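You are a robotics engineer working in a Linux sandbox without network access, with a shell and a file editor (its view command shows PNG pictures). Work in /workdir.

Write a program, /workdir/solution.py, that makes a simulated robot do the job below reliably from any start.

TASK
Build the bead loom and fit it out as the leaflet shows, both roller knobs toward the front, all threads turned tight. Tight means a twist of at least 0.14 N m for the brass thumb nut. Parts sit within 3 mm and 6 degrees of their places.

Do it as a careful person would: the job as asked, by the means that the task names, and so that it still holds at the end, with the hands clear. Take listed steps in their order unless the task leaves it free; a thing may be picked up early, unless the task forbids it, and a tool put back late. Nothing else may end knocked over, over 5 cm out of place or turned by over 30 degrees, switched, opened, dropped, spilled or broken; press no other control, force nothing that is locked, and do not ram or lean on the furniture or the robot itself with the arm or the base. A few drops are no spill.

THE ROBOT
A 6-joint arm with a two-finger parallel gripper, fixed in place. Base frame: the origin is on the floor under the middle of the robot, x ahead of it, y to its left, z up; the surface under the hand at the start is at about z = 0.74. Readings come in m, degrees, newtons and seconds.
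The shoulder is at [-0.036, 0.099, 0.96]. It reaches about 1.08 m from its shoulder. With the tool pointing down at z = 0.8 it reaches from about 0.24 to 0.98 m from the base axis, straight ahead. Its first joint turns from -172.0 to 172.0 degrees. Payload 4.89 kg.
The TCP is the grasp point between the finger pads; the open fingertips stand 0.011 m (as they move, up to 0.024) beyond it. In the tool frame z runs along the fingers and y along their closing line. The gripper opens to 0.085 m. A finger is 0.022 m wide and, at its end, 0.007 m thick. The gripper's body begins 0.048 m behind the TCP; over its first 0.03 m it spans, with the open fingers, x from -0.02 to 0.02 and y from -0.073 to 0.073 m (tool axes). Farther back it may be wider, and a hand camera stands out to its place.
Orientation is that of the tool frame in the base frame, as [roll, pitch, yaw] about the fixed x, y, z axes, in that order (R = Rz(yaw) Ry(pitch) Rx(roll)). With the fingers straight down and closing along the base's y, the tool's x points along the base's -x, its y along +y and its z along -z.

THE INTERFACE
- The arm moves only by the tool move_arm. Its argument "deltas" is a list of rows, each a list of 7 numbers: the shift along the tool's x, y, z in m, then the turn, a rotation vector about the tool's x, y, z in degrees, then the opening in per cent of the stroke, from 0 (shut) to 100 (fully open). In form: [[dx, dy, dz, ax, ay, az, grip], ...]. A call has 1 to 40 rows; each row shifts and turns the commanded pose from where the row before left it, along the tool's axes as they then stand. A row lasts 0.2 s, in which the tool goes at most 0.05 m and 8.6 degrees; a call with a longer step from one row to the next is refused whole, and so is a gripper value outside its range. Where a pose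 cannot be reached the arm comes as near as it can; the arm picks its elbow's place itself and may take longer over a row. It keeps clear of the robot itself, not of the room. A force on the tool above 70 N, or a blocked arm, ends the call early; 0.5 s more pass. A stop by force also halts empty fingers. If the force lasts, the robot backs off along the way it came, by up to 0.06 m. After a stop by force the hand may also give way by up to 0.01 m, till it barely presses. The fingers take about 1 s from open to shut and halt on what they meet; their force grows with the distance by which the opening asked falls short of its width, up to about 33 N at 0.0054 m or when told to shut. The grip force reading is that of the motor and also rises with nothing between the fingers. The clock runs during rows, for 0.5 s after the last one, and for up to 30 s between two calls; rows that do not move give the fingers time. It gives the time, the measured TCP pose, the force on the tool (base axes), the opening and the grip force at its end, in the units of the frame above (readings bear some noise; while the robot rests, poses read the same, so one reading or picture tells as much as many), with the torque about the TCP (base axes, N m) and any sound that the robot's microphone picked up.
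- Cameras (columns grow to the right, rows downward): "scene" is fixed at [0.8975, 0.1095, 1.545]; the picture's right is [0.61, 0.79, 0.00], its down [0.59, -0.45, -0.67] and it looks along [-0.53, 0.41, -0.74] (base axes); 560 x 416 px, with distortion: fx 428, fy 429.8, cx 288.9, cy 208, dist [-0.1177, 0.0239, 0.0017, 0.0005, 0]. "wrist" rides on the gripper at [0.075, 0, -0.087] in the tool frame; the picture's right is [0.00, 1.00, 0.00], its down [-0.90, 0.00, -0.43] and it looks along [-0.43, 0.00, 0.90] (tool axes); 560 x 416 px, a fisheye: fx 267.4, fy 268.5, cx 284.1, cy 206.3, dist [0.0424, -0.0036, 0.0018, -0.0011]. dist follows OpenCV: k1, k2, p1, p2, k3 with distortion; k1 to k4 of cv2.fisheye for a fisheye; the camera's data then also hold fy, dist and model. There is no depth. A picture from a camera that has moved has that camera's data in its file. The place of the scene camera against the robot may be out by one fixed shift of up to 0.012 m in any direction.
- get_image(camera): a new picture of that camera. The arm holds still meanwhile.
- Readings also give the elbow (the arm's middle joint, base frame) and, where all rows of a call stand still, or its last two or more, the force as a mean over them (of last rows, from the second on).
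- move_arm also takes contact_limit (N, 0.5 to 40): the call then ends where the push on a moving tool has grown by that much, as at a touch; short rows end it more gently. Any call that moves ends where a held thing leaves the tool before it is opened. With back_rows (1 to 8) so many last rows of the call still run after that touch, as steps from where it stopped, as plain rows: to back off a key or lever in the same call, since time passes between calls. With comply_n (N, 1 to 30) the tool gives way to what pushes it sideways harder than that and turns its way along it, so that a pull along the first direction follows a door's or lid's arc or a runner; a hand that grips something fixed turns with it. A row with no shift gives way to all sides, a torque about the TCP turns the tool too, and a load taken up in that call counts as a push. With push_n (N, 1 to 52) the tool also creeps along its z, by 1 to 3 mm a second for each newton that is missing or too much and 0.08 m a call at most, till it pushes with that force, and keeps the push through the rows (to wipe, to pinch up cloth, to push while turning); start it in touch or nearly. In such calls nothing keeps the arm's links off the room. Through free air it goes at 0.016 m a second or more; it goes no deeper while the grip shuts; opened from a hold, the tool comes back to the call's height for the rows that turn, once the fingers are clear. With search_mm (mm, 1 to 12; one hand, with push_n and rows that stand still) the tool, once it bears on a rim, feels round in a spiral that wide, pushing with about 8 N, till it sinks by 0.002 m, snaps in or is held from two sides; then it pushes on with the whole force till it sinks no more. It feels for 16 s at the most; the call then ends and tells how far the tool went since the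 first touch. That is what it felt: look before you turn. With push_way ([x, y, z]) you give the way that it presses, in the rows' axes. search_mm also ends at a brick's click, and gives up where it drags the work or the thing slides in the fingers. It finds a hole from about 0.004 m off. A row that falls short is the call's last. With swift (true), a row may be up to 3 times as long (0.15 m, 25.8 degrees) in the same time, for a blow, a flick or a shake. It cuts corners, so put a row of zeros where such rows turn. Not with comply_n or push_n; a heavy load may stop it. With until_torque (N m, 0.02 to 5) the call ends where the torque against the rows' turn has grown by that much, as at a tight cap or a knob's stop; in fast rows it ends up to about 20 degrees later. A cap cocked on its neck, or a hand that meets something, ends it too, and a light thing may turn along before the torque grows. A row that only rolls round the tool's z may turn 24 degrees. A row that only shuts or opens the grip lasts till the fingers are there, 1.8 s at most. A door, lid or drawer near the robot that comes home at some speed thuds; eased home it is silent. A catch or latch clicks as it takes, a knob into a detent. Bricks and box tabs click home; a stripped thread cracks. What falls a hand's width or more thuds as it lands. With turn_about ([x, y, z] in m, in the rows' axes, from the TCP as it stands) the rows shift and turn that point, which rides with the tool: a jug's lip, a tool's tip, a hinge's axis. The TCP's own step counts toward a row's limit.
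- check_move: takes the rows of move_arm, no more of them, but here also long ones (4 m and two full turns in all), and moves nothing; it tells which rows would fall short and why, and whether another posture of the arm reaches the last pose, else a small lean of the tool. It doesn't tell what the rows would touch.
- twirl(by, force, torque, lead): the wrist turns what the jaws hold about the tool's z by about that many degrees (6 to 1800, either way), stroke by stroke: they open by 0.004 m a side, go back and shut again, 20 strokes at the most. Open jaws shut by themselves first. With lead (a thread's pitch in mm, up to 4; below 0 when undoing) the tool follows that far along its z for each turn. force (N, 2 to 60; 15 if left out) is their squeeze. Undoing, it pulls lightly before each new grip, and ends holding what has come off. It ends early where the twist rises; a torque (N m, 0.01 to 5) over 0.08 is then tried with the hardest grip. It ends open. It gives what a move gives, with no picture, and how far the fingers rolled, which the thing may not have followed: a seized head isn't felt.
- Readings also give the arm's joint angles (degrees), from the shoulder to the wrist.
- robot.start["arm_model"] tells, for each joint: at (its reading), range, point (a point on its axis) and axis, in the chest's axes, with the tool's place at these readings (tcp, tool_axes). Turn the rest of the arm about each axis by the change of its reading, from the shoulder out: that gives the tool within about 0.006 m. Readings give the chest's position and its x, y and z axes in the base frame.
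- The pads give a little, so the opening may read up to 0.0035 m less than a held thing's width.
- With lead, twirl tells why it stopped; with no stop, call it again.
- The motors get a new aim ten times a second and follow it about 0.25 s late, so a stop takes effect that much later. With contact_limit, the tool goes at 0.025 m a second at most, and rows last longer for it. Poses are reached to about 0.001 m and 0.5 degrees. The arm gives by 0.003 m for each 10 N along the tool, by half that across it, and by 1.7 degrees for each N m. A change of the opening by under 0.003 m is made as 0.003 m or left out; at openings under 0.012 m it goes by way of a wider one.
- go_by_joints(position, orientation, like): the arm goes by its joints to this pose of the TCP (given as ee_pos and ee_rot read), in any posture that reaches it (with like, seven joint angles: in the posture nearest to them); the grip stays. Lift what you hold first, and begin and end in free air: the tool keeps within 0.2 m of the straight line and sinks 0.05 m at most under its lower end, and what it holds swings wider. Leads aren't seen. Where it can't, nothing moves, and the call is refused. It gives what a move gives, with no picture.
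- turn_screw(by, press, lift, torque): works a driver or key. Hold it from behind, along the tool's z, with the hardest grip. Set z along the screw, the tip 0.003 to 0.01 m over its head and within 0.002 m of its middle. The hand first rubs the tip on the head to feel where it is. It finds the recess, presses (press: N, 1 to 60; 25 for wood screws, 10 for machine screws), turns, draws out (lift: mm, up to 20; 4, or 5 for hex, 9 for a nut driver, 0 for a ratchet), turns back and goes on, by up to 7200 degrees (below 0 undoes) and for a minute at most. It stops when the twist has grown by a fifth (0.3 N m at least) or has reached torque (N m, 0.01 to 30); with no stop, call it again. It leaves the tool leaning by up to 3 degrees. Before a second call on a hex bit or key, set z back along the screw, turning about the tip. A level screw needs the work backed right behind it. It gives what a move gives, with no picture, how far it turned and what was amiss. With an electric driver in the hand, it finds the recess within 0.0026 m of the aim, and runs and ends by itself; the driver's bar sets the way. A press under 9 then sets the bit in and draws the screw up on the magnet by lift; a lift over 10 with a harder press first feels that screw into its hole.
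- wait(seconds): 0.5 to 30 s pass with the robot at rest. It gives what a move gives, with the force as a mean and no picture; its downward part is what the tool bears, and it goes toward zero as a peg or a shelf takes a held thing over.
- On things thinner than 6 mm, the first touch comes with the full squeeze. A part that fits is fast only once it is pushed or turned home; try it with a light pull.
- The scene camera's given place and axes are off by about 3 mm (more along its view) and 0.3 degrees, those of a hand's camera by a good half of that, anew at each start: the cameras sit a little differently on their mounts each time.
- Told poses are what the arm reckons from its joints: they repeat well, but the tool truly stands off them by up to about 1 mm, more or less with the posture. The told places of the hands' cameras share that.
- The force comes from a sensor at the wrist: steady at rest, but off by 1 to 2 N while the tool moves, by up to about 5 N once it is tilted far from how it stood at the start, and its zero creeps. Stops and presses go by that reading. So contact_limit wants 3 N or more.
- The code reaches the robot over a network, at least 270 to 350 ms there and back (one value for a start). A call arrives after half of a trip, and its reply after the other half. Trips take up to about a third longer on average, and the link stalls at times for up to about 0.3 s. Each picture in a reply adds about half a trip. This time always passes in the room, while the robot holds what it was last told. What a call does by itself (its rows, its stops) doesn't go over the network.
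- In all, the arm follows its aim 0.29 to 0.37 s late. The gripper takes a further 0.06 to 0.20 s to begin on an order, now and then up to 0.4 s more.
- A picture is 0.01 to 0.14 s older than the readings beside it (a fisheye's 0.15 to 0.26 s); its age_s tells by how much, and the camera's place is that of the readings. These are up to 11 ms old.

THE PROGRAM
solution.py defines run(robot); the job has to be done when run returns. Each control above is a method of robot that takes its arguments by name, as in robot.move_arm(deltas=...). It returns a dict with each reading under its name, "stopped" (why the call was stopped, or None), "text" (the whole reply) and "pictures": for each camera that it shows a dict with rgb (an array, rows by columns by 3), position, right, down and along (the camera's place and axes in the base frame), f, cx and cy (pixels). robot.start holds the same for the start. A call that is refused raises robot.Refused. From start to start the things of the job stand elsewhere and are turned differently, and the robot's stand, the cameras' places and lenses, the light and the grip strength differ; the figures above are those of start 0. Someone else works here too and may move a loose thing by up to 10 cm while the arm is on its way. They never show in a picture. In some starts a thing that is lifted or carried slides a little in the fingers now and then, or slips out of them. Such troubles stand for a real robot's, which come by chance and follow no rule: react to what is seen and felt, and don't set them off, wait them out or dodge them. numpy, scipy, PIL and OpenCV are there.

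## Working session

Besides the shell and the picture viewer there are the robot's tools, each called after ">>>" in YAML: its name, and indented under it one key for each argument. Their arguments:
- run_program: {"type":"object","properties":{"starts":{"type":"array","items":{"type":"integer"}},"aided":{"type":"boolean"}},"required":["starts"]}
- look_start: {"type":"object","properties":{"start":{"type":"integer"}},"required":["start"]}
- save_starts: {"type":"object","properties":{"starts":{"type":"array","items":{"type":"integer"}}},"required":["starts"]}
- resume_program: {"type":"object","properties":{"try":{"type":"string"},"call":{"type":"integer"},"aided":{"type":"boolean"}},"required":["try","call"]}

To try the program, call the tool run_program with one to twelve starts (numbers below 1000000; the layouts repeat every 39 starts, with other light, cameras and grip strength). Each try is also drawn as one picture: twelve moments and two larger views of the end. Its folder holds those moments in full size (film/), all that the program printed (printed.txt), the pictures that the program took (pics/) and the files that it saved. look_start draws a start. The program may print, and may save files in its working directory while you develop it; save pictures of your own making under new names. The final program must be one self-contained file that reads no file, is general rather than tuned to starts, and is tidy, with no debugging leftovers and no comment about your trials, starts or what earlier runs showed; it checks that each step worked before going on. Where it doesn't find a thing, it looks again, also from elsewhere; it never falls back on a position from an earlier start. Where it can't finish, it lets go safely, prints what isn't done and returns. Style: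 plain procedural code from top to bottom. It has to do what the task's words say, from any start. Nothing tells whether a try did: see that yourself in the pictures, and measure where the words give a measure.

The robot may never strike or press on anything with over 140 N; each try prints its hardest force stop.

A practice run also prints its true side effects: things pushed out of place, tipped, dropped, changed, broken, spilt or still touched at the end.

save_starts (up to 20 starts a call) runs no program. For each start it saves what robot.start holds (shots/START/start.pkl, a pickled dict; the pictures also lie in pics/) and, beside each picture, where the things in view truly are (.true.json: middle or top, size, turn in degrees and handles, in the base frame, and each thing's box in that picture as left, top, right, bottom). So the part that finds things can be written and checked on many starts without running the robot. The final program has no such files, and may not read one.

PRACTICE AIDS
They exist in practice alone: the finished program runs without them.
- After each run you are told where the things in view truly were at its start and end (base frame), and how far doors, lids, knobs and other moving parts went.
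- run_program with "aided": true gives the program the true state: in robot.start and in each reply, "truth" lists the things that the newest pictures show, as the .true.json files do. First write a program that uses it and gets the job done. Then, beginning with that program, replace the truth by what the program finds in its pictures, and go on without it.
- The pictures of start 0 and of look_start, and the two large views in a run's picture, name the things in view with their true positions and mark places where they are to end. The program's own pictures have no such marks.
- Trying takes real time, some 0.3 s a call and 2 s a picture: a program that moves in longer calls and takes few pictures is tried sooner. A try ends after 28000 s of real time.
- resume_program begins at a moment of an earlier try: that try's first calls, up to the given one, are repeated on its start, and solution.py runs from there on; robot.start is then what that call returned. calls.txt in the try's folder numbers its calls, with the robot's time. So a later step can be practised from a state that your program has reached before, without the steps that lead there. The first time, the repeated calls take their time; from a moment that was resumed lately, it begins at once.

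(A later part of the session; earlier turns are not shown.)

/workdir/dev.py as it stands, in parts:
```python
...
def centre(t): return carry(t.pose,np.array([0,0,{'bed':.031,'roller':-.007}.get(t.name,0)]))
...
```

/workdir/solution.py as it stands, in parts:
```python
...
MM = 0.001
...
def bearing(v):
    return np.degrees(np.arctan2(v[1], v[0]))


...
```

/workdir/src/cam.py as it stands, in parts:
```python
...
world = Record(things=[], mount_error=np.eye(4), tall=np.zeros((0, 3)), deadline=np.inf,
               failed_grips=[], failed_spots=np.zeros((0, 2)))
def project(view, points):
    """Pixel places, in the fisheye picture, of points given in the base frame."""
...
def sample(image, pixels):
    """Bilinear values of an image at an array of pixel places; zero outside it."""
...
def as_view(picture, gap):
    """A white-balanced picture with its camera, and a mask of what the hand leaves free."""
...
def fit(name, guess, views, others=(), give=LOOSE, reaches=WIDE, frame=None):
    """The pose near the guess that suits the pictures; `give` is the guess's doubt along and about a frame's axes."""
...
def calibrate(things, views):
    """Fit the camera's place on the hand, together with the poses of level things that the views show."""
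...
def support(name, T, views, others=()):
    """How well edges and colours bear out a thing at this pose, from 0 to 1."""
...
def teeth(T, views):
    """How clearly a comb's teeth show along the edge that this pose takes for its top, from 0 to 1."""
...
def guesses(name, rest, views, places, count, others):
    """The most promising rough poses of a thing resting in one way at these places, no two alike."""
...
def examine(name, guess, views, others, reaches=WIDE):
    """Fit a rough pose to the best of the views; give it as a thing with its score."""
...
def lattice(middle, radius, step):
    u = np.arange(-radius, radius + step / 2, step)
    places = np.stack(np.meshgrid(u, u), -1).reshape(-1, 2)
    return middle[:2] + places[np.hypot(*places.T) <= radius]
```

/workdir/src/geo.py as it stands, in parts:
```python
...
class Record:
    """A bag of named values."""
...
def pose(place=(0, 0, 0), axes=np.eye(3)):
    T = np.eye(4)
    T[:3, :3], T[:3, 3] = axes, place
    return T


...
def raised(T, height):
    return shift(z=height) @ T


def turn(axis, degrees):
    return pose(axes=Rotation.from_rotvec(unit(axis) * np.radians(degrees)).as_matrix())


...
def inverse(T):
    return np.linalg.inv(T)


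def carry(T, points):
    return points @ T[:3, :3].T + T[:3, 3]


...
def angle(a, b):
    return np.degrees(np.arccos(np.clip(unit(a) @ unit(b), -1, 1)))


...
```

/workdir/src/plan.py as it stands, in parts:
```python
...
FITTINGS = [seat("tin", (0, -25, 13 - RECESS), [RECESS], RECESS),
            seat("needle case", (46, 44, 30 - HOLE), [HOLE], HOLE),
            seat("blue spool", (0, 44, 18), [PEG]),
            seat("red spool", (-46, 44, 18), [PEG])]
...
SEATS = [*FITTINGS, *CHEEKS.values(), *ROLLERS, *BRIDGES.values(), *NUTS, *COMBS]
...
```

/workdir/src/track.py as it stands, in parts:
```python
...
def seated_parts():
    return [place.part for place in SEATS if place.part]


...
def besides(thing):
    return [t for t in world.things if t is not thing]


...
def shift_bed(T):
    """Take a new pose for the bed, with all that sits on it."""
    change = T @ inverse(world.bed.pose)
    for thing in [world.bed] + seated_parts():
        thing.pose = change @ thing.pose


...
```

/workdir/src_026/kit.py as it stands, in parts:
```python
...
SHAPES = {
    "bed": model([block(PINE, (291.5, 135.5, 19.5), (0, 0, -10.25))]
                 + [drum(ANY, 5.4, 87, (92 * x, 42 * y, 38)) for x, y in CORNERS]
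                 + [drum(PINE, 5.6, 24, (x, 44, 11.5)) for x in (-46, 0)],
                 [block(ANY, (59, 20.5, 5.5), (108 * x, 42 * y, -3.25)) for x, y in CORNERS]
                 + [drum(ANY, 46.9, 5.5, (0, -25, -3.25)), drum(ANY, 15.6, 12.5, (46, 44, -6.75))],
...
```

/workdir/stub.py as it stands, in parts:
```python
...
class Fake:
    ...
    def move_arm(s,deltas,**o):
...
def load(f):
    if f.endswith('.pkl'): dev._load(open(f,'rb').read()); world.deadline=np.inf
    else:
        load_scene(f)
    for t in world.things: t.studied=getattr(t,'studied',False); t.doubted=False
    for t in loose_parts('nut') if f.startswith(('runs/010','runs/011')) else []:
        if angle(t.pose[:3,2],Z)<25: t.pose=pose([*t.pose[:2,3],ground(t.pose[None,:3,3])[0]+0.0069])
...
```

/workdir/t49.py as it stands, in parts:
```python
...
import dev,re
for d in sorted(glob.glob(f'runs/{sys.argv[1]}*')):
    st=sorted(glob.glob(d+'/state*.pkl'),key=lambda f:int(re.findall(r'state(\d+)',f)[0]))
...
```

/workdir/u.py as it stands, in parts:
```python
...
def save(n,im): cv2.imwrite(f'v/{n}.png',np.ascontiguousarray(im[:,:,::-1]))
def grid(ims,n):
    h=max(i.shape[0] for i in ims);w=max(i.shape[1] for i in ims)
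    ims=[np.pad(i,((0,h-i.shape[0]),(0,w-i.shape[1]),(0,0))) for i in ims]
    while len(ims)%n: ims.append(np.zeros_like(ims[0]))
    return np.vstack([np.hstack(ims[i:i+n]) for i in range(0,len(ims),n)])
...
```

>>> run_program:
  starts: [215,216,217,220,221,223,225]

```text
start 215: the program ran to its end; ended at 1454 s after 508 calls; force stops 0; side effects: none; picture: runs/026_start215/film.png
truly, at the start (base frame, m): bead loom bed middle [0.375, 0.548, 0.791], turned -5.0 degrees; loom cheek middle [-0.001, 0.545, 0.779], turned 178.0 degrees; loom cheek middle [0.03, 0.598, 0.779], turned -180.0 degrees; loom cheek middle [0.086, 0.409, 0.779], turned -90.0 degrees; loom cheek middle [0.106, 0.568, 0.779], turned 98.0 degrees; warp roller middle [0.591, 0.432, 0.76], turned 179.0 degrees; loom bridge middle [0.003, 0.465, 0.754], turned -105.0 degrees; warp comb middle [0.751, 0.546, 0.759], turned -100.0 degrees; warp roller middle [0.648, 0.435, 0.76], turned 0.0 degrees; loom bridge middle [0.01, 0.371, 0.754], turned -90.0 degrees; warp comb middle [0.572, 0.597, 0.759], turned -54.0 degrees; red thread spool middle [0.706, 0.494, 0.766], turned -39.0 degrees; blue thread spool middle [0.632, 0.595, 0.766], turned 0.0 degrees; yellow needle case middle [0.683, 0.595, 0.778], turned 0.0 degrees; seed bead tin middle [0.707, 0.353, 0.758], turned 36.0 degrees; brass thumb nut middle [0.72, 0.599, 0.755], turned 84.0 degrees
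truly, at the end (base frame, m): bead loom bed middle [0.377, 0.548, 0.791], turned -4.0 degrees; loom cheek middle [0.266, 0.514, 0.786], turned 175.0 degrees; loom cheek middle [0.273, 0.598, 0.786], turned 175.0 degrees; loom cheek middle [0.481, 0.498, 0.786], turned -4.0 degrees; loom cheek middle [0.488, 0.581, 0.786], turned -4.0 degrees; warp roller middle [0.497, 0.531, 0.806], turned -4.0 degrees; loom bridge middle [0.269, 0.556, 0.824], turned 176.0 degrees; warp comb middle [0.285, 0.555, 0.834], turned -5.0 degrees; warp roller middle [0.256, 0.549, 0.806], turned -5.0 degrees; loom bridge middle [0.484, 0.54, 0.824], turned -4.0 degrees; warp comb middle [0.468, 0.541, 0.834], turned 176.0 degrees; red thread spool middle [0.334, 0.595, 0.778], turned -122.0 degrees; blue thread spool middle [0.38, 0.591, 0.778], turned -6.0 degrees; yellow needle case middle [0.426, 0.588, 0.777], turned -75.0 degrees; seed bead tin middle [0.375, 0.523, 0.767], turned -56.0 degrees; brass thumb nut middle [0.282, 0.513, 0.837], turned -175.0 degrees
Setback: the bridge did not come up
The loom is built.

start 216: the program ran to its end; ended at 2057 s after 724 calls; force stops 0; side effects: none; picture: runs/026_start216/film.png
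truly, at the start (base frame, m): bead loom bed middle [0.373, 0.421, 0.791], turned -1.0 degrees; loom cheek middle [0.019, 0.451, 0.779], turned 31.0 degrees; loom cheek middle [0.033, 0.5, 0.779], turned -180.0 degrees; loom cheek middle [-0.068, 0.38, 0.749], turned -144.0 degrees; loom cheek middle [0.152, 0.524, 0.779], turned 48.0 degrees; warp roller middle [0.58, 0.326, 0.76], turned 0.0 degrees; loom bridge middle [0.033, 0.337, 0.754], turned -180.0 degrees; warp comb middle [0.782, 0.324, 0.747], turned 18.0 degrees; warp roller middle [0.637, 0.326, 0.76], turned 0.0 degrees; loom bridge middle [0.155, 0.255, 0.753], turned -131.0 degrees; warp comb middle [0.695, 0.263, 0.759], turned -44.0 degrees; red thread spool middle [0.553, 0.512, 0.766], turned -99.0 degrees; blue thread spool middle [0.621, 0.486, 0.766], turned 0.0 degrees; yellow needle case middle [0.672, 0.486, 0.778], turned 0.0 degrees; seed bead tin middle [0.777, 0.491, 0.758], turned 57.0 degrees; brass thumb nut middle [0.683, 0.423, 0.755], turned 22.0 degrees
truly, at the end (base frame, m): bead loom bed middle [0.37, 0.422, 0.791], turned -1.0 degrees; loom cheek middle [0.479, 0.461, 0.786], turned -1.0 degrees; loom cheek middle [0.263, 0.466, 0.786], turned 179.0 degrees; loom cheek middle [0.477, 0.377, 0.786], turned -1.0 degrees; loom cheek middle [0.261, 0.382, 0.786], turned 179.0 degrees; warp roller middle [0.249, 0.417, 0.806], turned -1.0 degrees; loom bridge middle [0.478, 0.419, 0.824], turned -1.0 degrees; warp comb middle [0.278, 0.424, 0.834], turned 179.0 degrees; warp roller middle [0.49, 0.411, 0.806], turned -1.0 degrees; loom bridge middle [0.262, 0.424, 0.824], turned 179.0 degrees; warp comb middle [0.462, 0.419, 0.834], turned 179.0 degrees; red thread spool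 middle [0.325, 0.467, 0.778], turned 111.0 degrees; blue thread spool middle [0.371, 0.466, 0.778], turned -19.0 degrees; yellow needle case middle [0.417, 0.464, 0.777], turned 17.0 degrees; seed bead tin middle [0.369, 0.397, 0.767], turned -19.0 degrees; brass thumb nut middle [0.463, 0.462, 0.837], turned 15.0 degrees
Setback: the tin is not where it was
Setback: there is no free way for the arm
Setback: the arm did not arrive (stopped in row 18: the held thing left the tool; the commanded pose is now the measured one)
Setback: the fingers did not close squarely on the comb
The loom is built.

start 217: the program ran to its end; ended at 1716 s after 572 calls; force stops 0; side effects: none; picture: runs/026_start217/film.png
truly, at the start (base frame, m): bead loom bed middle [0.435, 0.511, 0.791], turned -2.0 degrees; loom cheek middle [0.222, 0.516, 0.779], turned 113.0 degrees; loom cheek middle [0.122, 0.632, 0.779], turned -54.0 degrees; loom cheek middle [0.191, 0.58, 0.779], turned 175.0 degrees; loom cheek middle [0.019, 0.631, 0.779], turned -147.0 degrees; warp roller middle [0.649, 0.441, 0.76], turned 1.0 degrees; loom bridge middle [0.014, 0.405, 0.754], turned -111.0 degrees; warp comb middle [0.75, 0.505, 0.759], turned -128.0 degrees; warp roller middle [0.706, 0.442, 0.76], turned 1.0 degrees; loom bridge middle [0.206, 0.387, 0.754], turned -53.0 degrees; warp comb middle [0.617, 0.411, 0.759], turned -177.0 degrees; red thread spool middle [0.625, 0.66, 0.753], turned -2.0 degrees; blue thread spool middle [0.677, 0.656, 0.753], turned -180.0 degrees; yellow needle case middle [0.74, 0.602, 0.778], turned 0.0 degrees; seed bead tin middle [0.821, 0.586, 0.761], turned -67.0 degrees; brass thumb nut middle [0.615, 0.538, 0.755], turned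 -50.0 degrees
truly, at the end (base frame, m): bead loom bed middle [0.434, 0.511, 0.791], turned -2.0 degrees; loom cheek middle [0.328, 0.556, 0.786], turned 178.0 degrees; loom cheek middle [0.544, 0.549, 0.786], turned -2.0 degrees; loom cheek middle [0.541, 0.465, 0.786], turned -2.0 degrees; loom cheek middle [0.325, 0.472, 0.786], turned 178.0 degrees; warp roller middle [0.313, 0.506, 0.806], turned -2.0 degrees; loom bridge middle [0.326, 0.514, 0.824], turned 178.0 degrees; warp comb middle [0.526, 0.508, 0.834], turned 178.0 degrees; warp roller middle [0.555, 0.499, 0.806], turned -2.0 degrees; loom bridge middle [0.542, 0.507, 0.824], turned -2.0 degrees; warp comb middle [0.342, 0.514, 0.834], turned -2.0 degrees; red thread spool middle [0.389, 0.556, 0.778], turned -171.0 degrees; blue thread spool middle [0.436, 0.554, 0.778], turned -13.0 degrees; yellow needle case middle [0.481, 0.553, 0.777], turned 17.0 degrees; seed bead tin middle [0.434, 0.485, 0.767], turned -80.0 degrees; brass thumb nut middle [0.341, 0.471, 0.837], turned -93.0 degrees
Setback: a comb near by has been moved
The loom is built.

start 220: the program ran to its end; ended at 1873 s after 628 calls; force stops 0; side effects: none; picture: runs/026_start220/film.png
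truly, at the start (base frame, m): bead loom bed middle [0.458, 0.565, 0.791], turned -93.0 degrees; loom cheek middle [0.057, 0.618, 0.779], turned -179.0 degrees; loom cheek middle [0.049, 0.685, 0.779], turned -7.0 degrees; loom cheek middle [0.137, 0.64, 0.779], turned 0.0 degrees; loom cheek middle [0.231, 0.671, 0.749], turned -80.0 degrees; warp roller middle [0.59, 0.521, 0.76], turned -2.0 degrees; loom bridge middle [-0.025, 0.537, 0.754], turned 150.0 degrees; warp comb middle [0.704, 0.518, 0.761], turned -2.0 degrees; warp roller middle [0.647, 0.52, 0.76], turned -2.0 degrees; loom bridge middle [0.177, 0.535, 0.754], turned -138.0 degrees; warp comb middle [0.749, 0.516, 0.761], turned -2.0 degrees; red thread spool middle [0.701, 0.459, 0.766], turned -60.0 degrees; blue thread spool middle [0.697, 0.741, 0.753], turned -4.0 degrees; yellow needle case middle [0.687, 0.678, 0.778], turned -2.0 degrees; seed bead tin middle [0.722, 0.633, 0.761], turned -6.0 degrees; brass thumb nut middle [0.773, 0.616, 0.755], turned -105.0 degrees
truly, at the end (base frame, m): bead loom bed middle [0.456, 0.565, 0.791], turned -93.0 degrees; loom cheek middle [0.503, 0.671, 0.786], turned 87.0 degrees; loom cheek middle [0.419, 0.675, 0.786], turned 87.0 degrees; loom cheek middle [0.492, 0.455, 0.786], turned -93.0 degrees; loom cheek middle [0.408, 0.46, 0.786], turned -93.0 degrees; warp roller middle [0.443, 0.445, 0.806], turned -93.0 degrees; loom bridge middle [0.45, 0.457, 0.824], turned -93.0 degrees; warp comb middle [0.461, 0.658, 0.834], turned 87.0 degrees; warp roller middle [0.454, 0.687, 0.806], turned -93.0 degrees; loom bridge middle [0.462, 0.674, 0.824], turned 87.0 degrees; warp comb middle [0.451, 0.474, 0.834], turned -92.0 degrees; red thread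 spool middle [0.501, 0.609, 0.778], turned -76.0 degrees; blue thread spool middle [0.5, 0.563, 0.778], turned 128.0 degrees; yellow needle case middle [0.497, 0.517, 0.777], turned -79.0 degrees; seed bead tin middle [0.431, 0.567, 0.767], turned -136.0 degrees; brass thumb nut middle [0.409, 0.475, 0.837], turned -113.0 degrees
Setback: the fingers did not close squarely on the nut
The loom is built.

start 221: the program ran to its end; ended at 1758 s after 614 calls; force stops 0; side effects: none; picture: runs/026_start221/film.png
truly, at the start (base frame, m): bead loom bed middle [0.418, 0.535, 0.791], turned 1.0 degrees; loom cheek middle [0.096, 0.549, 0.779], turned 26.0 degrees; loom cheek middle [0.087, 0.629, 0.779], turned -89.0 degrees; loom cheek middle [-0.019, 0.48, 0.749], turned 85.0 degrees; loom cheek middle [0.221, 0.621, 0.779], turned -94.0 degrees; warp roller middle [0.655, 0.409, 0.76], turned 6.0 degrees; loom bridge middle [0.053, 0.381, 0.753], turned -44.0 degrees; warp comb middle [0.769, 0.421, 0.761], turned 6.0 degrees; warp roller middle [0.712, 0.415, 0.76], turned 6.0 degrees; loom bridge middle [0.185, 0.479, 0.754], turned 8.0 degrees; warp comb middle [0.815, 0.363, 0.759], turned -137.0 degrees; red thread spool middle [0.743, 0.516, 0.766], turned 110.0 degrees; blue thread spool middle [0.799, 0.479, 0.766], turned 3.0 degrees; yellow needle case middle [0.731, 0.577, 0.778], turned 6.0 degrees; seed bead tin middle [0.807, 0.601, 0.761], turned 124.0 degrees; brass thumb nut middle [0.631, 0.651, 0.747], turned -71.0 degrees
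truly, at the end (base frame, m): bead loom bed middle [0.421, 0.534, 0.791], turned 1.0 degrees; loom cheek middle [0.314, 0.49, 0.786], turned -179.0 degrees; loom cheek middle [0.312, 0.574, 0.786], turned -179.0 degrees; loom cheek middle [0.53, 0.495, 0.786], turned 1.0 degrees; loom cheek middle [0.528, 0.578, 0.786], turned 1.0 degrees; warp roller middle [0.3, 0.524, 0.806], turned 1.0 degrees; loom bridge middle [0.312, 0.533, 0.824], turned -179.0 degrees; warp comb middle [0.329, 0.533, 0.834], turned -179.0 degrees; warp roller middle [0.542, 0.528, 0.806], turned 1.0 degrees; loom bridge middle [0.529, 0.536, 0.824], turned 1.0 degrees; warp comb middle [0.512, 0.536, 0.834], turned -179.0 degrees; red thread spool middle [0.374, 0.578, 0.778], turned 68.0 degrees; blue thread spool middle [0.42, 0.579, 0.778], turned -45.0 degrees; yellow needle case middle [0.465, 0.579, 0.777], turned -123.0 degrees; seed bead tin middle [0.421, 0.51, 0.767], turned 108.0 degrees; brass thumb nut middle [0.328, 0.575, 0.837], turned -45.0 degrees
Setback: the arm did not arrive (stopped in row 19: the held thing left the tool; the commanded pose is now the measured one)
Setback: the arm did not arrive (stopped in row 1: the held thing left the tool; the commanded pose is now the measured one)
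Setback: the arm did not arrive (stopped in row 5: the held thing left the tool; the commanded pose is now the measured one)
The loom is built.

start 223: the program ran to its end; ended at 1927 s after 613 calls; force stops 0; side effects: none; picture: runs/026_start223/film.png
truly, at the start (base frame, m): bead loom bed middle [0.352, 0.592, 0.791], turned 97.0 degrees; loom cheek middle [-0.059, 0.615, 0.779], turned -171.0 degrees; loom cheek middle [-0.018, 0.456, 0.779], turned -15.0 degrees; loom cheek middle [0.005, 0.683, 0.779], turned -36.0 degrees; loom cheek middle [0.093, 0.629, 0.779], turned -32.0 degrees; warp roller middle [0.54, 0.535, 0.76], turned 0.0 degrees; loom bridge middle [-0.039, 0.526, 0.754], turned 107.0 degrees; warp comb middle [0.588, 0.676, 0.759], turned 96.0 degrees; warp roller middle [0.597, 0.535, 0.76], turned 0.0 degrees; loom bridge middle [0.142, 0.525, 0.754], turned 59.0 degrees; warp comb middle [0.733, 0.474, 0.757], turned 76.0 degrees; red thread spool middle [0.534, 0.757, 0.753], turned 178.0 degrees; blue thread spool middle [0.631, 0.627, 0.766], turned 98.0 degrees; yellow needle case middle [0.633, 0.695, 0.778], turned 0.0 degrees; seed bead tin middle [0.695, 0.605, 0.761], turned -16.0 degrees; brass thumb nut middle [0.672, 0.679, 0.755], turned -17.0 degrees
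truly, at the end (base frame, m): bead loom bed middle [0.351, 0.591, 0.791], turned 96.0 degrees; loom cheek middle [0.404, 0.488, 0.786], turned -84.0 degrees; loom cheek middle [0.32, 0.48, 0.786], turned -84.0 degrees; loom cheek middle [0.382, 0.703, 0.786], turned 96.0 degrees; loom cheek middle [0.299, 0.694, 0.786], turned 96.0 degrees; warp roller middle [0.37, 0.472, 0.806], turned 96.0 degrees; loom bridge middle [0.361, 0.483, 0.824], turned -84.0 degrees; warp comb middle [0.342, 0.683, 0.834], turned 96.0 degrees; warp roller middle [0.347, 0.713, 0.806], turned 96.0 degrees; loom bridge middle [0.34, 0.699, 0.824], turned 96.0 degrees; warp comb middle [0.36, 0.5, 0.834], turned -84.0 degrees; red thread spool middle [0.312, 0.541, 0.778], turned -164.0 degrees; blue thread spool middle [0.308, 0.587, 0.778], turned -11.0 degrees; yellow needle case middle [0.303, 0.632, 0.777], turned 139.0 degrees; seed bead tin middle [0.376, 0.594, 0.767], turned 90.0 degrees; brass thumb nut middle [0.384, 0.687, 0.837], turned 84.0 degrees
Setback: the nut is not where it was
The loom is built.

start 225: the program ran to its end; ended at 1625 s after 570 calls; force stops 0; side effects: none; picture: runs/026_start225/film.png
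truly, at the start (base frame, m): bead loom bed middle [0.325, 0.565, 0.791], turned 0.0 degrees; loom cheek middle [0.011, 0.584, 0.779], turned -110.0 degrees; loom cheek middle [-0.054, 0.675, 0.779], turned 53.0 degrees; loom cheek middle [0.137, 0.577, 0.779], turned -28.0 degrees; loom cheek middle [0.103, 0.641, 0.779], turned 113.0 degrees; warp roller middle [0.544, 0.482, 0.76], turned 3.0 degrees; loom bridge middle [-0.03, 0.406, 0.752], turned -81.0 degrees; warp comb middle [0.702, 0.422, 0.759], turned 55.0 degrees; warp roller middle [0.601, 0.485, 0.76], turned 3.0 degrees; loom bridge middle [0.1, 0.486, 0.754], turned 37.0 degrees; warp comb middle [0.653, 0.405, 0.756], turned -4.0 degrees; red thread spool middle [0.503, 0.69, 0.753], turned -176.0 degrees; blue thread spool middle [0.577, 0.644, 0.766], turned 3.0 degrees; yellow needle case middle [0.628, 0.647, 0.778], turned 3.0 degrees; seed bead tin middle [0.728, 0.615, 0.759], turned 27.0 degrees; brass thumb nut middle [0.504, 0.578, 0.755], turned -102.0 degrees
truly, at the end (base frame, m): bead loom bed middle [0.324, 0.563, 0.791], turned -1.0 degrees; loom cheek middle [0.217, 0.607, 0.786], turned 179.0 degrees; loom cheek middle [0.215, 0.523, 0.786], turned 179.0 degrees; loom cheek middle [0.431, 0.519, 0.786], turned -1.0 degrees; loom cheek middle [0.433, 0.603, 0.786], turned -1.0 degrees; warp roller middle [0.203, 0.558, 0.806], turned -1.0 degrees; loom bridge middle [0.216, 0.565, 0.824], turned 179.0 degrees; warp comb middle [0.416, 0.561, 0.834], turned 0.0 degrees; warp roller middle [0.445, 0.553, 0.806], turned -1.0 degrees; loom bridge middle [0.432, 0.561, 0.824], turned 0.0 degrees; warp comb middle [0.232, 0.565, 0.834], turned 179.0 degrees; red thread spool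 middle [0.279, 0.607, 0.778], turned -140.0 degrees; blue thread spool middle [0.324, 0.607, 0.778], turned -30.0 degrees; yellow needle case middle [0.371, 0.606, 0.777], turned 42.0 degrees; seed bead tin middle [0.323, 0.538, 0.767], turned -158.0 degrees; brass thumb nut middle [0.233, 0.606, 0.837], turned 102.0 degrees
Setback: the roller does not seem to sit right
Setback: the nut is not where it was
The loom is built.
```

```bash
cd /workdir && ls runs/026_start215 runs/026_start215/film; python3 -c "
import cv2; print(cv2.imread('runs/026_start215/film.png').shape)"; ls runs/026_start215/pics | tail -12
```

```text
runs/026_start215:
calls.txt
film
film.png
pics
printed.txt
solution.py

runs/026_start215/film:
00_0s.png
01_55s.png
02_91s.png
03_173s.png
04_250s.png
05_350s.png
06_446s.png
07_620s.png
08_852s.png
09_1054s.png
10_1238s.png
11_1454s.png
(1000, 1280, 3)
543_wrist.json
543_wrist.png
553_wrist.json
553_wrist.png
556_wrist.json
556_wrist.png
558_wrist.json
558_wrist.png
560_wrist.json
560_wrist.png
563_wrist.json
563_wrist.png
```

View /workdir/runs/026_start216/film.png

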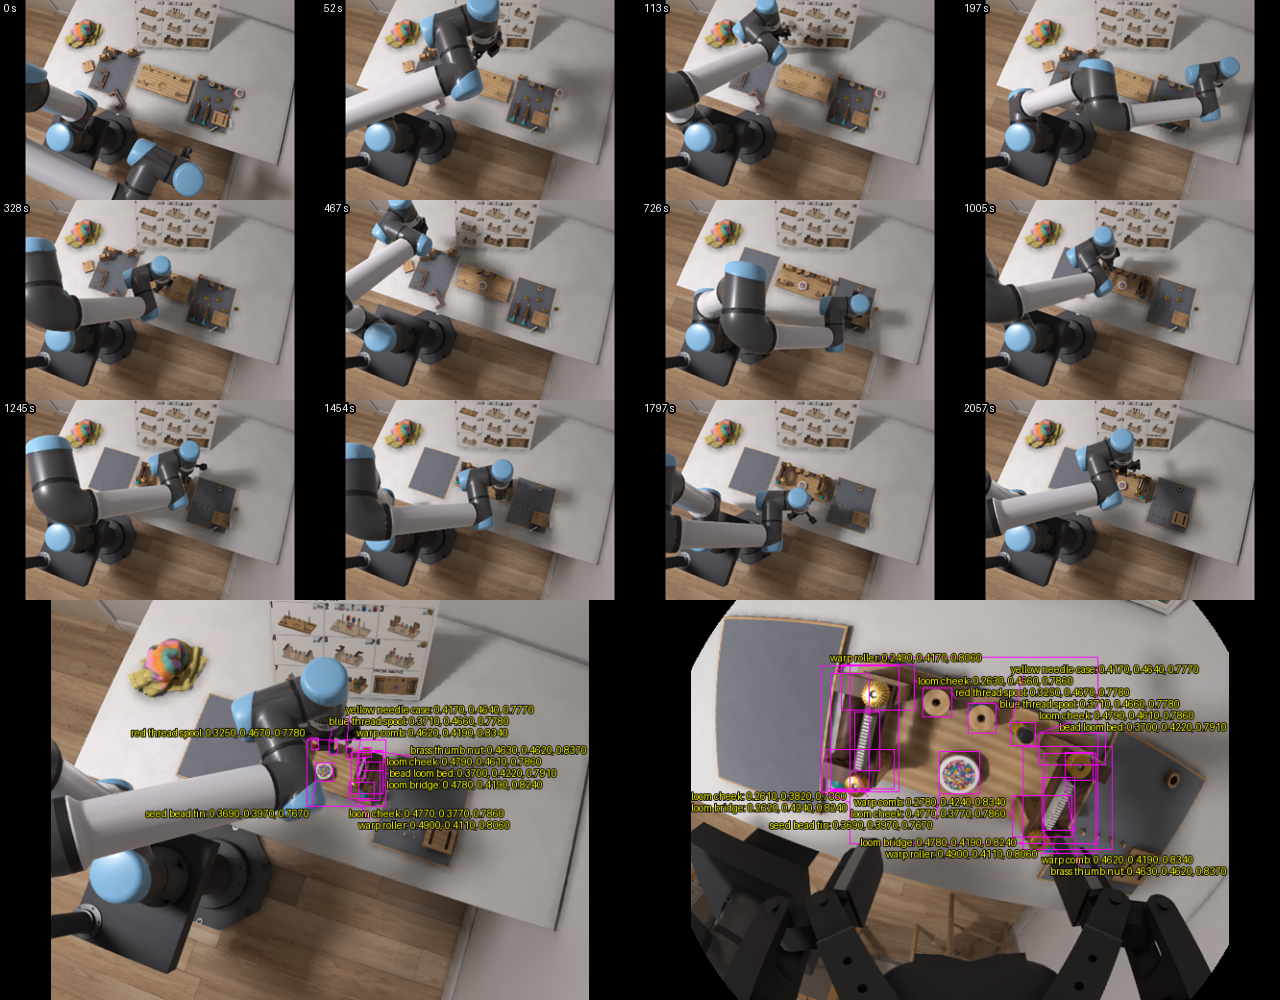

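```bash
cd /workdir && cat > t54.py <<'E'
"""measure the end state of runs from their last pictures: python3 t54.py RUNPREFIX"""
import os; os.environ['STUB']='1'
from dev import *
import dev
dev.log=lambda *a:None
ims=[]
for d in sorted(glob.glob(f'runs/{sys.argv[1]}*')):
    world.mount_error=np.eye(4); V=[]
    for f in sorted(glob.glob(d+'/pics/*wrist.json'),key=lambda f:int(f.split('/')[-1].split('_')[0]))[-5:]:
        c=json.load(open(f)); c['rgb']=cv2.imread(f[:-4]+'png')[:,:,::-1].copy(); V.append(as_view(c,0.085))
    mid=np.mean([v.tool[:3,3] for v in V],0); world.things=[]
    beds=[examine('bed',T,V,[]) for T in guesses('bed',(Z,180),V,lattice(mid,0.06,0.004),8,[])]
    best=None
    for b in sorted(beds,key=lambda t:-t.score)[:2]:
        for flip in (0,180):
            P=b.pose@turn(Z,flip); sc=sum(support(s.name,P@s.local,V) for s in FITTINGS)
            if not best or sc>best[0]: best=(sc,P)
    bed=world.bed=Record(name='bed',pose=best[1]); calibrate([bed],V)
    for s in SEATS: s.part=Record(name=s.name,pose=bed.pose@s.local); s.done=True
    world.things=[bed]+[s.part for s in SEATS]; shift_bed(examine('bed',bed.pose,V,seated_parts()).pose)
    worst={}; nz=[]; th=[]; tw=[]
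    for s in SEATS:
        o=besides(s.part); G=bed.pose@s.local
        c=[fit(s.name,raised(G,h),V,o,np.array([0.003]*3+[0.05]*3),(6,5,4,3,2,2,1.5)) for h in (0,0.003,0.006)]
        T=max(c,key=lambda T:support(s.name,T,V,o)); e=inverse(G)@T
        w=worst.setdefault(s.name,[0,0,1]); w[0]=max(w[0],np.linalg.norm(e[:3,3])*1e3); w[1]=max(w[1],angle(e[:3,2],Z)); w[2]=min(w[2],support(s.name,T,V,o))
        if s.name=='nut': nz.append(round(e[2,3]*1e3,1)); tw.append(round(support('nut',T,V,o)/support('nut',T@SHAPES['nut'].twins[1],V,o),2))
        if s.name=='comb': th.append(round(float(teeth(T,V)),2))
    print(d[5:],' '.join(f'{k[:6]} {w[0]:.1f}/{w[1]:.0f}' for k,w in worst.items()),'| minsup',round(min(w[2] for w in worst.values()),2),'nut z',*nz,'collar',*tw,'teeth',*th,flush=True)
    # the view that looks most along the bed's +y, rectified to the height of the bridges
    v=max(V,key=lambda v:v.pose[:3,2]@bed.pose[:3,1])
    u,w=np.meshgrid(np.arange(-0.21,0.21,0.00066),np.arange(0.11,-0.11,-0.00066))
    im=np.clip(sample(v.image,project(v,carry(bed.pose,np.stack([u,w,0*u+0.05],-1)))),0,255).astype(np.uint8)
    cv2.putText(im,d[-3:],(5,25),0,0.8,(255,0,0),2); ims.append(im)
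save('a',grid(ims,2))
E
python3 t54.py 026
```

```text
026_start215 tin 4.4/3 needle 2.3/1 blue s 4.1/3 red sp 3.8/3 cheek 4.7/2 roller 4.6/4 bridge 4.2/2 nut 4.4/3 comb 3.8/6 | minsup 0.35 nut z -3.1 -3.9 -2.1 -2.6 collar 1.25 1.34 1.33 1.32 teeth 0.98 0.98
026_start216 tin 0.9/1 needle 1.3/3 blue s 1.4/2 red sp 1.4/2 cheek 3.0/2 roller 1.0/1 bridge 1.0/1 nut 1.4/5 comb 1.2/2 | minsup 0.31 nut z 1.0 0.8 1.1 0.5 collar 1.27 1.3 1.43 1.45 teeth 0.98 0.98
026_start217 tin 0.2/1 needle 1.5/1 blue s 0.3/2 red sp 0.7/1 cheek 3.2/1 roller 2.9/0 bridge 2.4/1 nut 1.9/4 comb 2.5/1 | minsup 0.35 nut z -1.9 -1.3 -0.4 0.0 collar 1.35 1.28 1.48 1.42 teeth 0.98 0.98
026_start220 tin 3.1/2 needle 2.5/4 blue s 4.3/2 red sp 4.1/2 cheek 5.5/4 roller 4.5/1 bridge 4.0/3 nut 4.2/5 comb 5.5/2 | minsup 0.33 nut z 0.7 2.7 0.8 1.8 collar 1.21 1.22 1.24 1.18 teeth 0.99 0.98
026_start221 tin 1.2/1 needle 1.2/2 blue s 1.1/2 red sp 1.2/1 cheek 1.5/1 roller 2.1/1 bridge 2.3/1 nut 2.0/3 comb 2.6/2 | minsup 0.34 nut z -1.9 -1.2 -0.0 -0.5 collar 1.36 1.32 1.43 1.42 teeth 0.98 1.0
026_start223 tin 0.6/2 needle 1.2/1 blue s 1.5/1 red sp 1.2/0 cheek 3.3/4 roller 1.4/1 bridge 0.9/1 nut 1.7/4 comb 1.2/3 | minsup 0.44 nut z 0.4 -0.5 1.1 0.3 collar 1.28 1.41 1.37 1.37 teeth 0.99 0.97
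026_start225 tin 0.7/1 needle 0.7/1 blue s 1.1/2 red sp 0.4/1 cheek 1.5/2 roller 1.1/1 bridge 1.0/0 nut 0.9/5 comb 1.3/3 | minsup 0.38 nut z -0.4 0.0 0.7 0.4 collar 1.32 1.24 1.4 1.39 teeth 0.99 0.99
```

View /workdir/v/a.png

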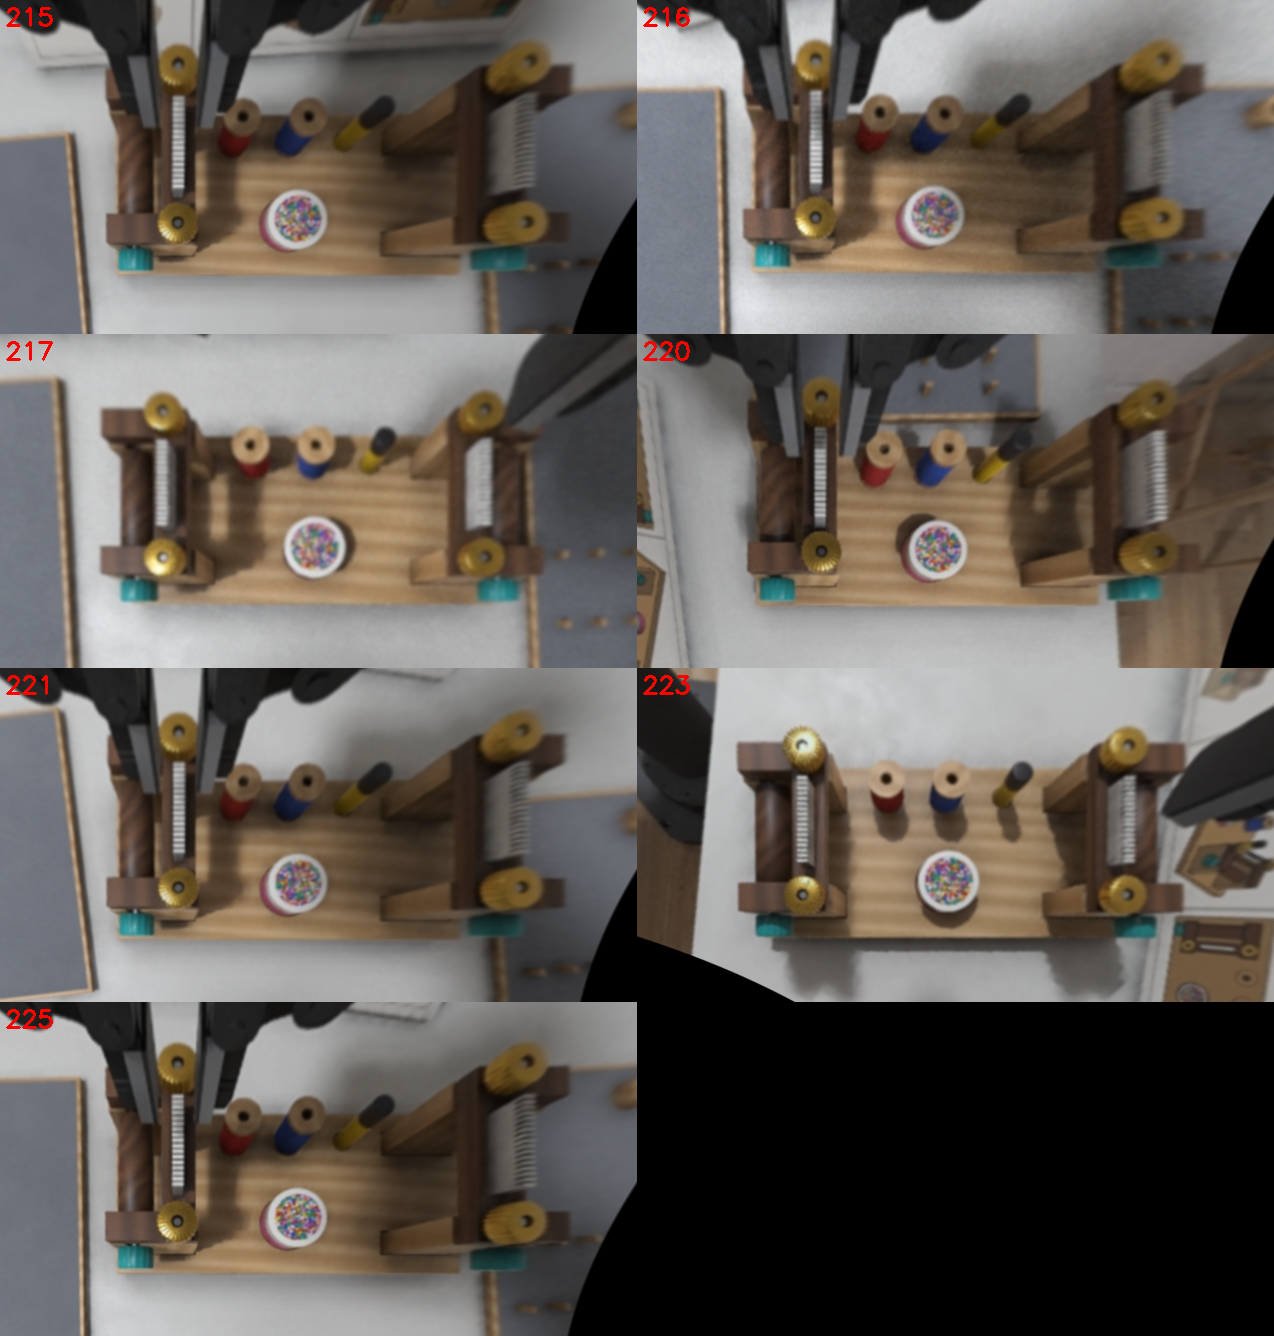

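```bash
cd /workdir && cat > ends.txt <<'E'
215 bed 377 548 791 -4|cheek 266 514 786 175|cheek 273 598 786 175|cheek 481 498 786 -4|cheek 488 581 786 -4|roller 497 531 806 -4|bridge 269 556 824 176|comb 285 555 834 -5|roller 256 549 806 -5|bridge 484 540 824 -4|comb 468 541 834 176|red 334 595 778 0|blue 380 591 778 0|needle 426 588 777 0|tin 375 523 767 0|nut 282 513 837 0
216 bed 370 422 791 -1|cheek 479 461 786 -1|cheek 263 466 786 179|cheek 477 377 786 -1|cheek 261 382 786 179|roller 249 417 806 -1|bridge 478 419 824 -1|comb 278 424 834 179|roller 490 411 806 -1|bridge 262 424 824 179|comb 462 419 834 179|red 325 467 778 0|blue 371 466 778 0|needle 417 464 777 0|tin 369 397 767 0|nut 463 462 837 0
217 bed 434 511 791 -2|cheek 328 556 786 178|cheek 544 549 786 -2|cheek 541 465 786 -2|cheek 325 472 786 178|roller 313 506 806 -2|bridge 326 514 824 178|comb 526 508 834 178|roller 555 499 806 -2|bridge 542 507 824 -2|comb 342 514 834 -2|red 389 556 778 0|blue 436 554 778 0|needle 481 553 777 0|tin 434 485 767 0|nut 341 471 837 0
220 bed 456 565 791 -93|cheek 503 671 786 87|cheek 419 675 786 87|cheek 492 455 786 -93|cheek 408 460 786 -93|roller 443 445 806 -93|bridge 450 457 824 -93|comb 461 658 834 87|roller 454 687 806 -93|bridge 462 674 824 87|comb 451 474 834 -92|red 501 609 778 0|blue 500 563 778 0|needle 497 517 777 0|tin 431 567 767 0|nut 409 475 837 0
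221 bed 421 534 791 1|cheek 314 490 786 -179|cheek 312 574 786 -179|cheek 530 495 786 1|cheek 528 578 786 1|roller 300 524 806 1|bridge 312 533 824 -179|comb 329 533 834 -179|roller 542 528 806 1|bridge 529 536 824 1|comb 512 536 834 -179|red 374 578 778 0|blue 420 579 778 0|needle 465 579 777 0|tin 421 510 767 0|nut 328 575 837 0
223 bed 351 591 791 96|cheek 404 488 786 -84|cheek 320 480 786 -84|cheek 382 703 786 96|cheek 299 694 786 96|roller 370 472 806 96|bridge 361 483 824 -84|comb 342 683 834 96|roller 347 713 806 96|bridge 340 699 824 96|comb 360 500 834 -84|red 312 541 778 0|blue 308 587 778 0|needle 303 632 777 0|tin 376 594 767 0|nut 384 687 837 0
225 bed 324 563 791 -1|cheek 217 607 786 179|cheek 215 523 786 179|cheek 431 519 786 -1|cheek 433 603 786 -1|roller 203 558 806 -1|bridge 216 565 824 179|comb 416 561 834 0|roller 445 553 806 -1|bridge 432 561 824 0|comb 232 565 834 179|red 279 607 778 0|blue 324 607 778 0|needle 371 606 777 0|tin 323 538 767 0|nut 233 606 837 0
E
cat > t55.py <<'E'
import os; os.environ['STUB']='1'
from dev import *
for l in open('ends.txt'):
    n,rest=l.split(' ',1); R=[(x.split()[0],np.array(x.split()[1:4],float)*MM,float(x.split()[4])) for x in rest.split('|')]
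    def errs(yaw):
        B=pose(R[0][1]-0.031*Z)@turn(Z,yaw); out=[]
        for name,p,a in R[1:]:
            s=min([s for s in SEATS if s.name.startswith(name)],key=lambda s:np.linalg.norm(centre(Record(name=s.name,pose=B@s.local))-p))
            want=yaw+(bearing(s.local[:3,0]) if name in('cheek','bridge','comb') else 0); per=180 if name=='comb' else 360
            out.append((np.linalg.norm(centre(Record(name=s.name,pose=B@s.local))-p)*1e3,abs((a-want+per/2)%per-per/2) if name in('cheek','bridge','comb','roller') else 0,name))
        return out
    e=min((errs(R[0][2]+d) for d in np.arange(-.5,.51,.1)),key=lambda e:sum(x[0]**2 for x in e))
    print(n,'worst mm %.1f (%s)'%(max(e)[0],max(e)[2]),'worst deg %.1f'%max(x[1] for x in e))
E
python3 t55.py; for r in runs/026*; do echo $r $(grep -c twirl $r/calls.txt) twirls; done; cmp solution.py solution_026.py && echo same
```

```text
215 worst mm 1.2 (bridge) worst deg 0.7
216 worst mm 1.3 (roller) worst deg 0.4
217 worst mm 1.8 (roller) worst deg 0.2
220 worst mm 1.4 (roller) worst deg 0.9
221 worst mm 1.2 (cheek) worst deg 0.0
223 worst mm 1.2 (roller) worst deg 0.4
225 worst mm 0.9 (red) worst deg 1.1
runs/026_start215 4 twirls
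runs/026_start216 5 twirls
runs/026_start217 7 twirls
runs/026_start220 16 twirls
runs/026_start221 4 twirls
runs/026_start223 18 twirls
runs/026_start225 4 twirls
same
```

```bash
cd /workdir && for r in 223 220 217; do echo $r; grep twirl runs/026_start$r/calls.txt | awk '{printf "%s(%ds) ", $1, $2}'; echo; done; sed -n '/^3[0-9][0-9] /p' runs/026_start223/calls.txt | awk '{printf "%s:%s:%s ", $1,$2,substr($4,1,2)}'; echo; grep -h -o "torque: \[[^]]*\].*" runs/021_start51/log.txt | head -1 | cut -c1-600
```

```text
223
321(894s) 325(920s) 329(938s) 333(960s) 387(1145s) 391(1162s) 395(1180s) 399(1206s) 403(1230s) 460(1427s) 464(1445s) 468(1472s) 472(1497s) 476(1521s) 522(1668s) 526(1694s) 530(1712s) 534(1737s) 
220
345(923s) 349(948s) 353(974s) 357(996s) 392(1113s) 396(1139s) 400(1156s) 404(1178s) 440(1301s) 444(1326s) 448(1344s) 452(1366s) 547(1629s) 551(1655s) 555(1679s) 559(1704s) 
217
356(1008s) 420(1206s) 428(1250s) 463(1382s) 488(1454s) 498(1505s) 504(1538s) 
300:805.3:mo 301:807.6:mo 302:808.0:ge 303:809.7:mo 304:811.1:mo 305:814.3:mo 306:818.1:mo 307:822.4:mo 308:827.8:mo 309:833.3:mo 310:838.7:mo 311:843.4:mo 312:849.0:mo 313:854.0:mo 314:859.4:mo 315:863.6:mo 316:869.0:mo 317:872.9:mo 318:878.5:mo 319:882.2:mo 320:885.9:mo 321:894.6:tw 322:899.0:mo 323:900.1:mo 324:904.3:mo 325:920.6:tw 326:924.9:mo 327:926.0:mo 328:930.2:mo 329:938.4:tw 330:942.8:mo 331:943.9:mo 332:947.9:mo 333:960.9:tw 334:962.3:mo 335:964.5:mo 336:964.9:ge 337:972.1:mo 338:974.1:mo 339:974.4:ge 340:978.3:mo 341:978.6:ge 342:985.6:mo 343:986.0:ge 344:991.8:mo 345:992.2:ge 346:1001.9:mo 347:1002.2:ge 348:1006.3:mo 349:1006.6:ge 350:1013.6:mo 351:1014.0:ge 352:1016.4:mo 353:1016.7:ge 354:1025.5:mo 355:1027.9:mo 356:1028.3:ge 357:1031.7:mo 358:1033.3:mo 359:1035.5:mo 360:1040.8:mo 361:1041.1:ge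 362:1042.9:mo 363:1046.1:mo 364:1048.4:mo 365:1052.8:mo 366:1054.4:mo 367:1056.8:mo 368:1057.2:ge 369:1058.9:mo 370:1060.3:mo 371:1063.5:mo 372:1067.7:mo 373:1072.1:mo 374:1078.2:mo 375:1082.4:mo 376:1088.0:mo 377:1091.8:mo 378:1097.2:mo 379:1103.5:mo 380:1110.1:mo 381:1114.7:mo 382:1120.3:mo 383:1125.4:mo 384:1130.8:mo 385:1134.0:mo 386:1136.6:mo 387:1145.2:tw 388:1149.6:mo 389:1150.8:mo 390:1154.8:mo 391:1162.8:tw 392:1167.2:mo 393:1168.4:mo 394:1172.6:mo 395:1180.0:tw 396:1184.4:mo 397:1185.8:mo 398:1189.8:mo 399:1206.5:tw 
torque: [-0.06, -0.01, 0.02] | finger_gap: 0.0 | grip_force: 21.9 | joint angles: [-18.8, 40.7, 0.0,  [0.5408 0.035  0.8825] [-12.    8.9 121.8 130.8  89.9 111.9]
```

```bash
cd /workdir && cat > solution.py <<'E'
import numpy as np
def run(robot):
    def yaw():
        r=robot.get_image(camera='wrist'); t=r.get('truth') or []
        t=t['things'] if isinstance(t,dict) else t
        p=np.array(r['pictures']['wrist']['position'])
        return [{k:v for k,v in x.items() if k not in('box','size','name')} for x in t if 'nut' in x['name'] and x['centre'][2]>0.82]
    def rows(*R,**k): return robot.move_arm(deltas=[list(map(float,r)) for r in R],**k)
    print(robot.start['text'][-330:])
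    print(yaw())
    z=[0]*6
    r=rows(z+[36],z+[36],z+[36]); print('open',r['torque'],r['ee_pos'],r['joint angles'][-1])
    r=rows(z+[0]); r=rows(z+[0],z+[0],z+[0]); t0=r['torque'][2]; print('shut',r['torque'],r['finger_gap'],r['grip_force'],r['contact_force'])
    out=[]
    for k in range(16):
        r=rows([0,0,0,0,0,1.5,0],z+[0],z+[0]); out.append(round(t0-r['torque'][2],3))
    print('tightening',out); print(yaw())
    r=rows(z+[36]); r=rows(z+[0]); r=rows(z+[0],z+[0]); t0=r['torque'][2]; out=[]
    for k in range(16):
        r=rows([0,0,0,0,0,-1.5,0],z+[0],z+[0]); out.append(round(t0-r['torque'][2],3))
    print('undoing',out); print(yaw())
E
```

```text
(no output)
```

>>> resume_program:
  try: "026_start223"
  call: 333
  aided: true

```text
start 223: the program ran to its end; ended at 1024 s after 41 calls; force stops 0; side effects: bl nut1 is still touched; picture: runs/027_start223/film.png
truly, at the start (base frame, m): bead loom bed middle [0.352, 0.592, 0.791], turned 97.0 degrees; loom cheek middle [-0.059, 0.615, 0.779], turned -171.0 degrees; loom cheek middle [-0.018, 0.456, 0.779], turned -15.0 degrees; loom cheek middle [0.005, 0.683, 0.779], turned -36.0 degrees; loom cheek middle [0.093, 0.629, 0.779], turned -32.0 degrees; warp roller middle [0.54, 0.535, 0.76], turned 0.0 degrees; loom bridge middle [-0.039, 0.526, 0.754], turned 107.0 degrees; warp comb middle [0.588, 0.676, 0.759], turned 96.0 degrees; warp roller middle [0.597, 0.535, 0.76], turned 0.0 degrees; loom bridge middle [0.142, 0.525, 0.754], turned 59.0 degrees; warp comb middle [0.733, 0.474, 0.757], turned 76.0 degrees; red thread spool middle [0.534, 0.757, 0.753], turned 178.0 degrees; blue thread spool middle [0.631, 0.627, 0.766], turned 98.0 degrees; yellow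 needle case middle [0.633, 0.695, 0.778], turned 0.0 degrees; seed bead tin middle [0.695, 0.605, 0.761], turned -16.0 degrees; brass thumb nut middle [0.672, 0.679, 0.755], turned -17.0 degrees
truly, at the end (base frame, m): bead loom bed middle [0.35, 0.591, 0.791], turned 96.0 degrees; loom cheek middle [0.403, 0.488, 0.786], turned -84.0 degrees; loom cheek middle [0.32, 0.479, 0.786], turned -84.0 degrees; loom cheek middle [0.381, 0.703, 0.786], turned 96.0 degrees; loom cheek middle [0.297, 0.694, 0.786], turned 96.0 degrees; warp roller middle [0.37, 0.472, 0.806], turned 96.0 degrees; loom bridge middle [0.361, 0.483, 0.824], turned -84.0 degrees; warp comb middle [0.588, 0.676, 0.759], turned 96.0 degrees; warp roller middle [0.346, 0.712, 0.806], turned 96.0 degrees; loom bridge middle [0.339, 0.699, 0.824], turned 96.0 degrees; red thread spool middle [0.311, 0.541, 0.778], turned -163.0 degrees; blue thread spool middle [0.307, 0.586, 0.778], turned -11.0 degrees; yellow needle case middle [0.302, 0.632, 0.777], turned 140.0 degrees; seed bead tin middle [0.376, 0.594, 0.767], turned 90.0 degrees; brass thumb nut middle [0.672, 0.679, 0.755], turned -17.0 degrees; brass thumb nut middle [0.318, 0.495, 0.837], turned -70.0 degrees
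, 0.1, 0.01]
finger_gap: 0.0324
grip_force: 0.0
joint angles: [48.5, 20.2, 0.0, 111.1, 131.5, 89.9, 12.6]
elbow: [0.1522, 0.115, 1.359]
chest position: [0.0001, 0.0001, 0.96]
chest axes: [[1.0, 0.0, 0.0], [0.0, 1.0, 0.0], [0.0, 0.0, 1.0]]
fingers rolled: 1.0
strokes: 2
stopped: the twist at the wrist rose to the torque asked for
[]
open [-0.01, 0.09, 0.01] [0.3182, 0.4956, 0.8589] 12.6
shut [-0.08, 0.12, -0.04] 0.0216 23.0 [0.8, 0.0, 0.5]
tightening [-0.16, -0.19, -0.15, -0.17, -0.12, -0.13, -0.08, -0.11, -0.12, -0.13, -0.15, -0.19, -0.2, -0.17, -0.17, -0.21]
[]
undoing [0.07, 0.05, 0.09, 0.08, 0.13, 0.14, 0.16, 0.14, 0.09, 0.14, 0.1, 0.06, 0.06, 0.05, 0.07, 0.06]
[]
```

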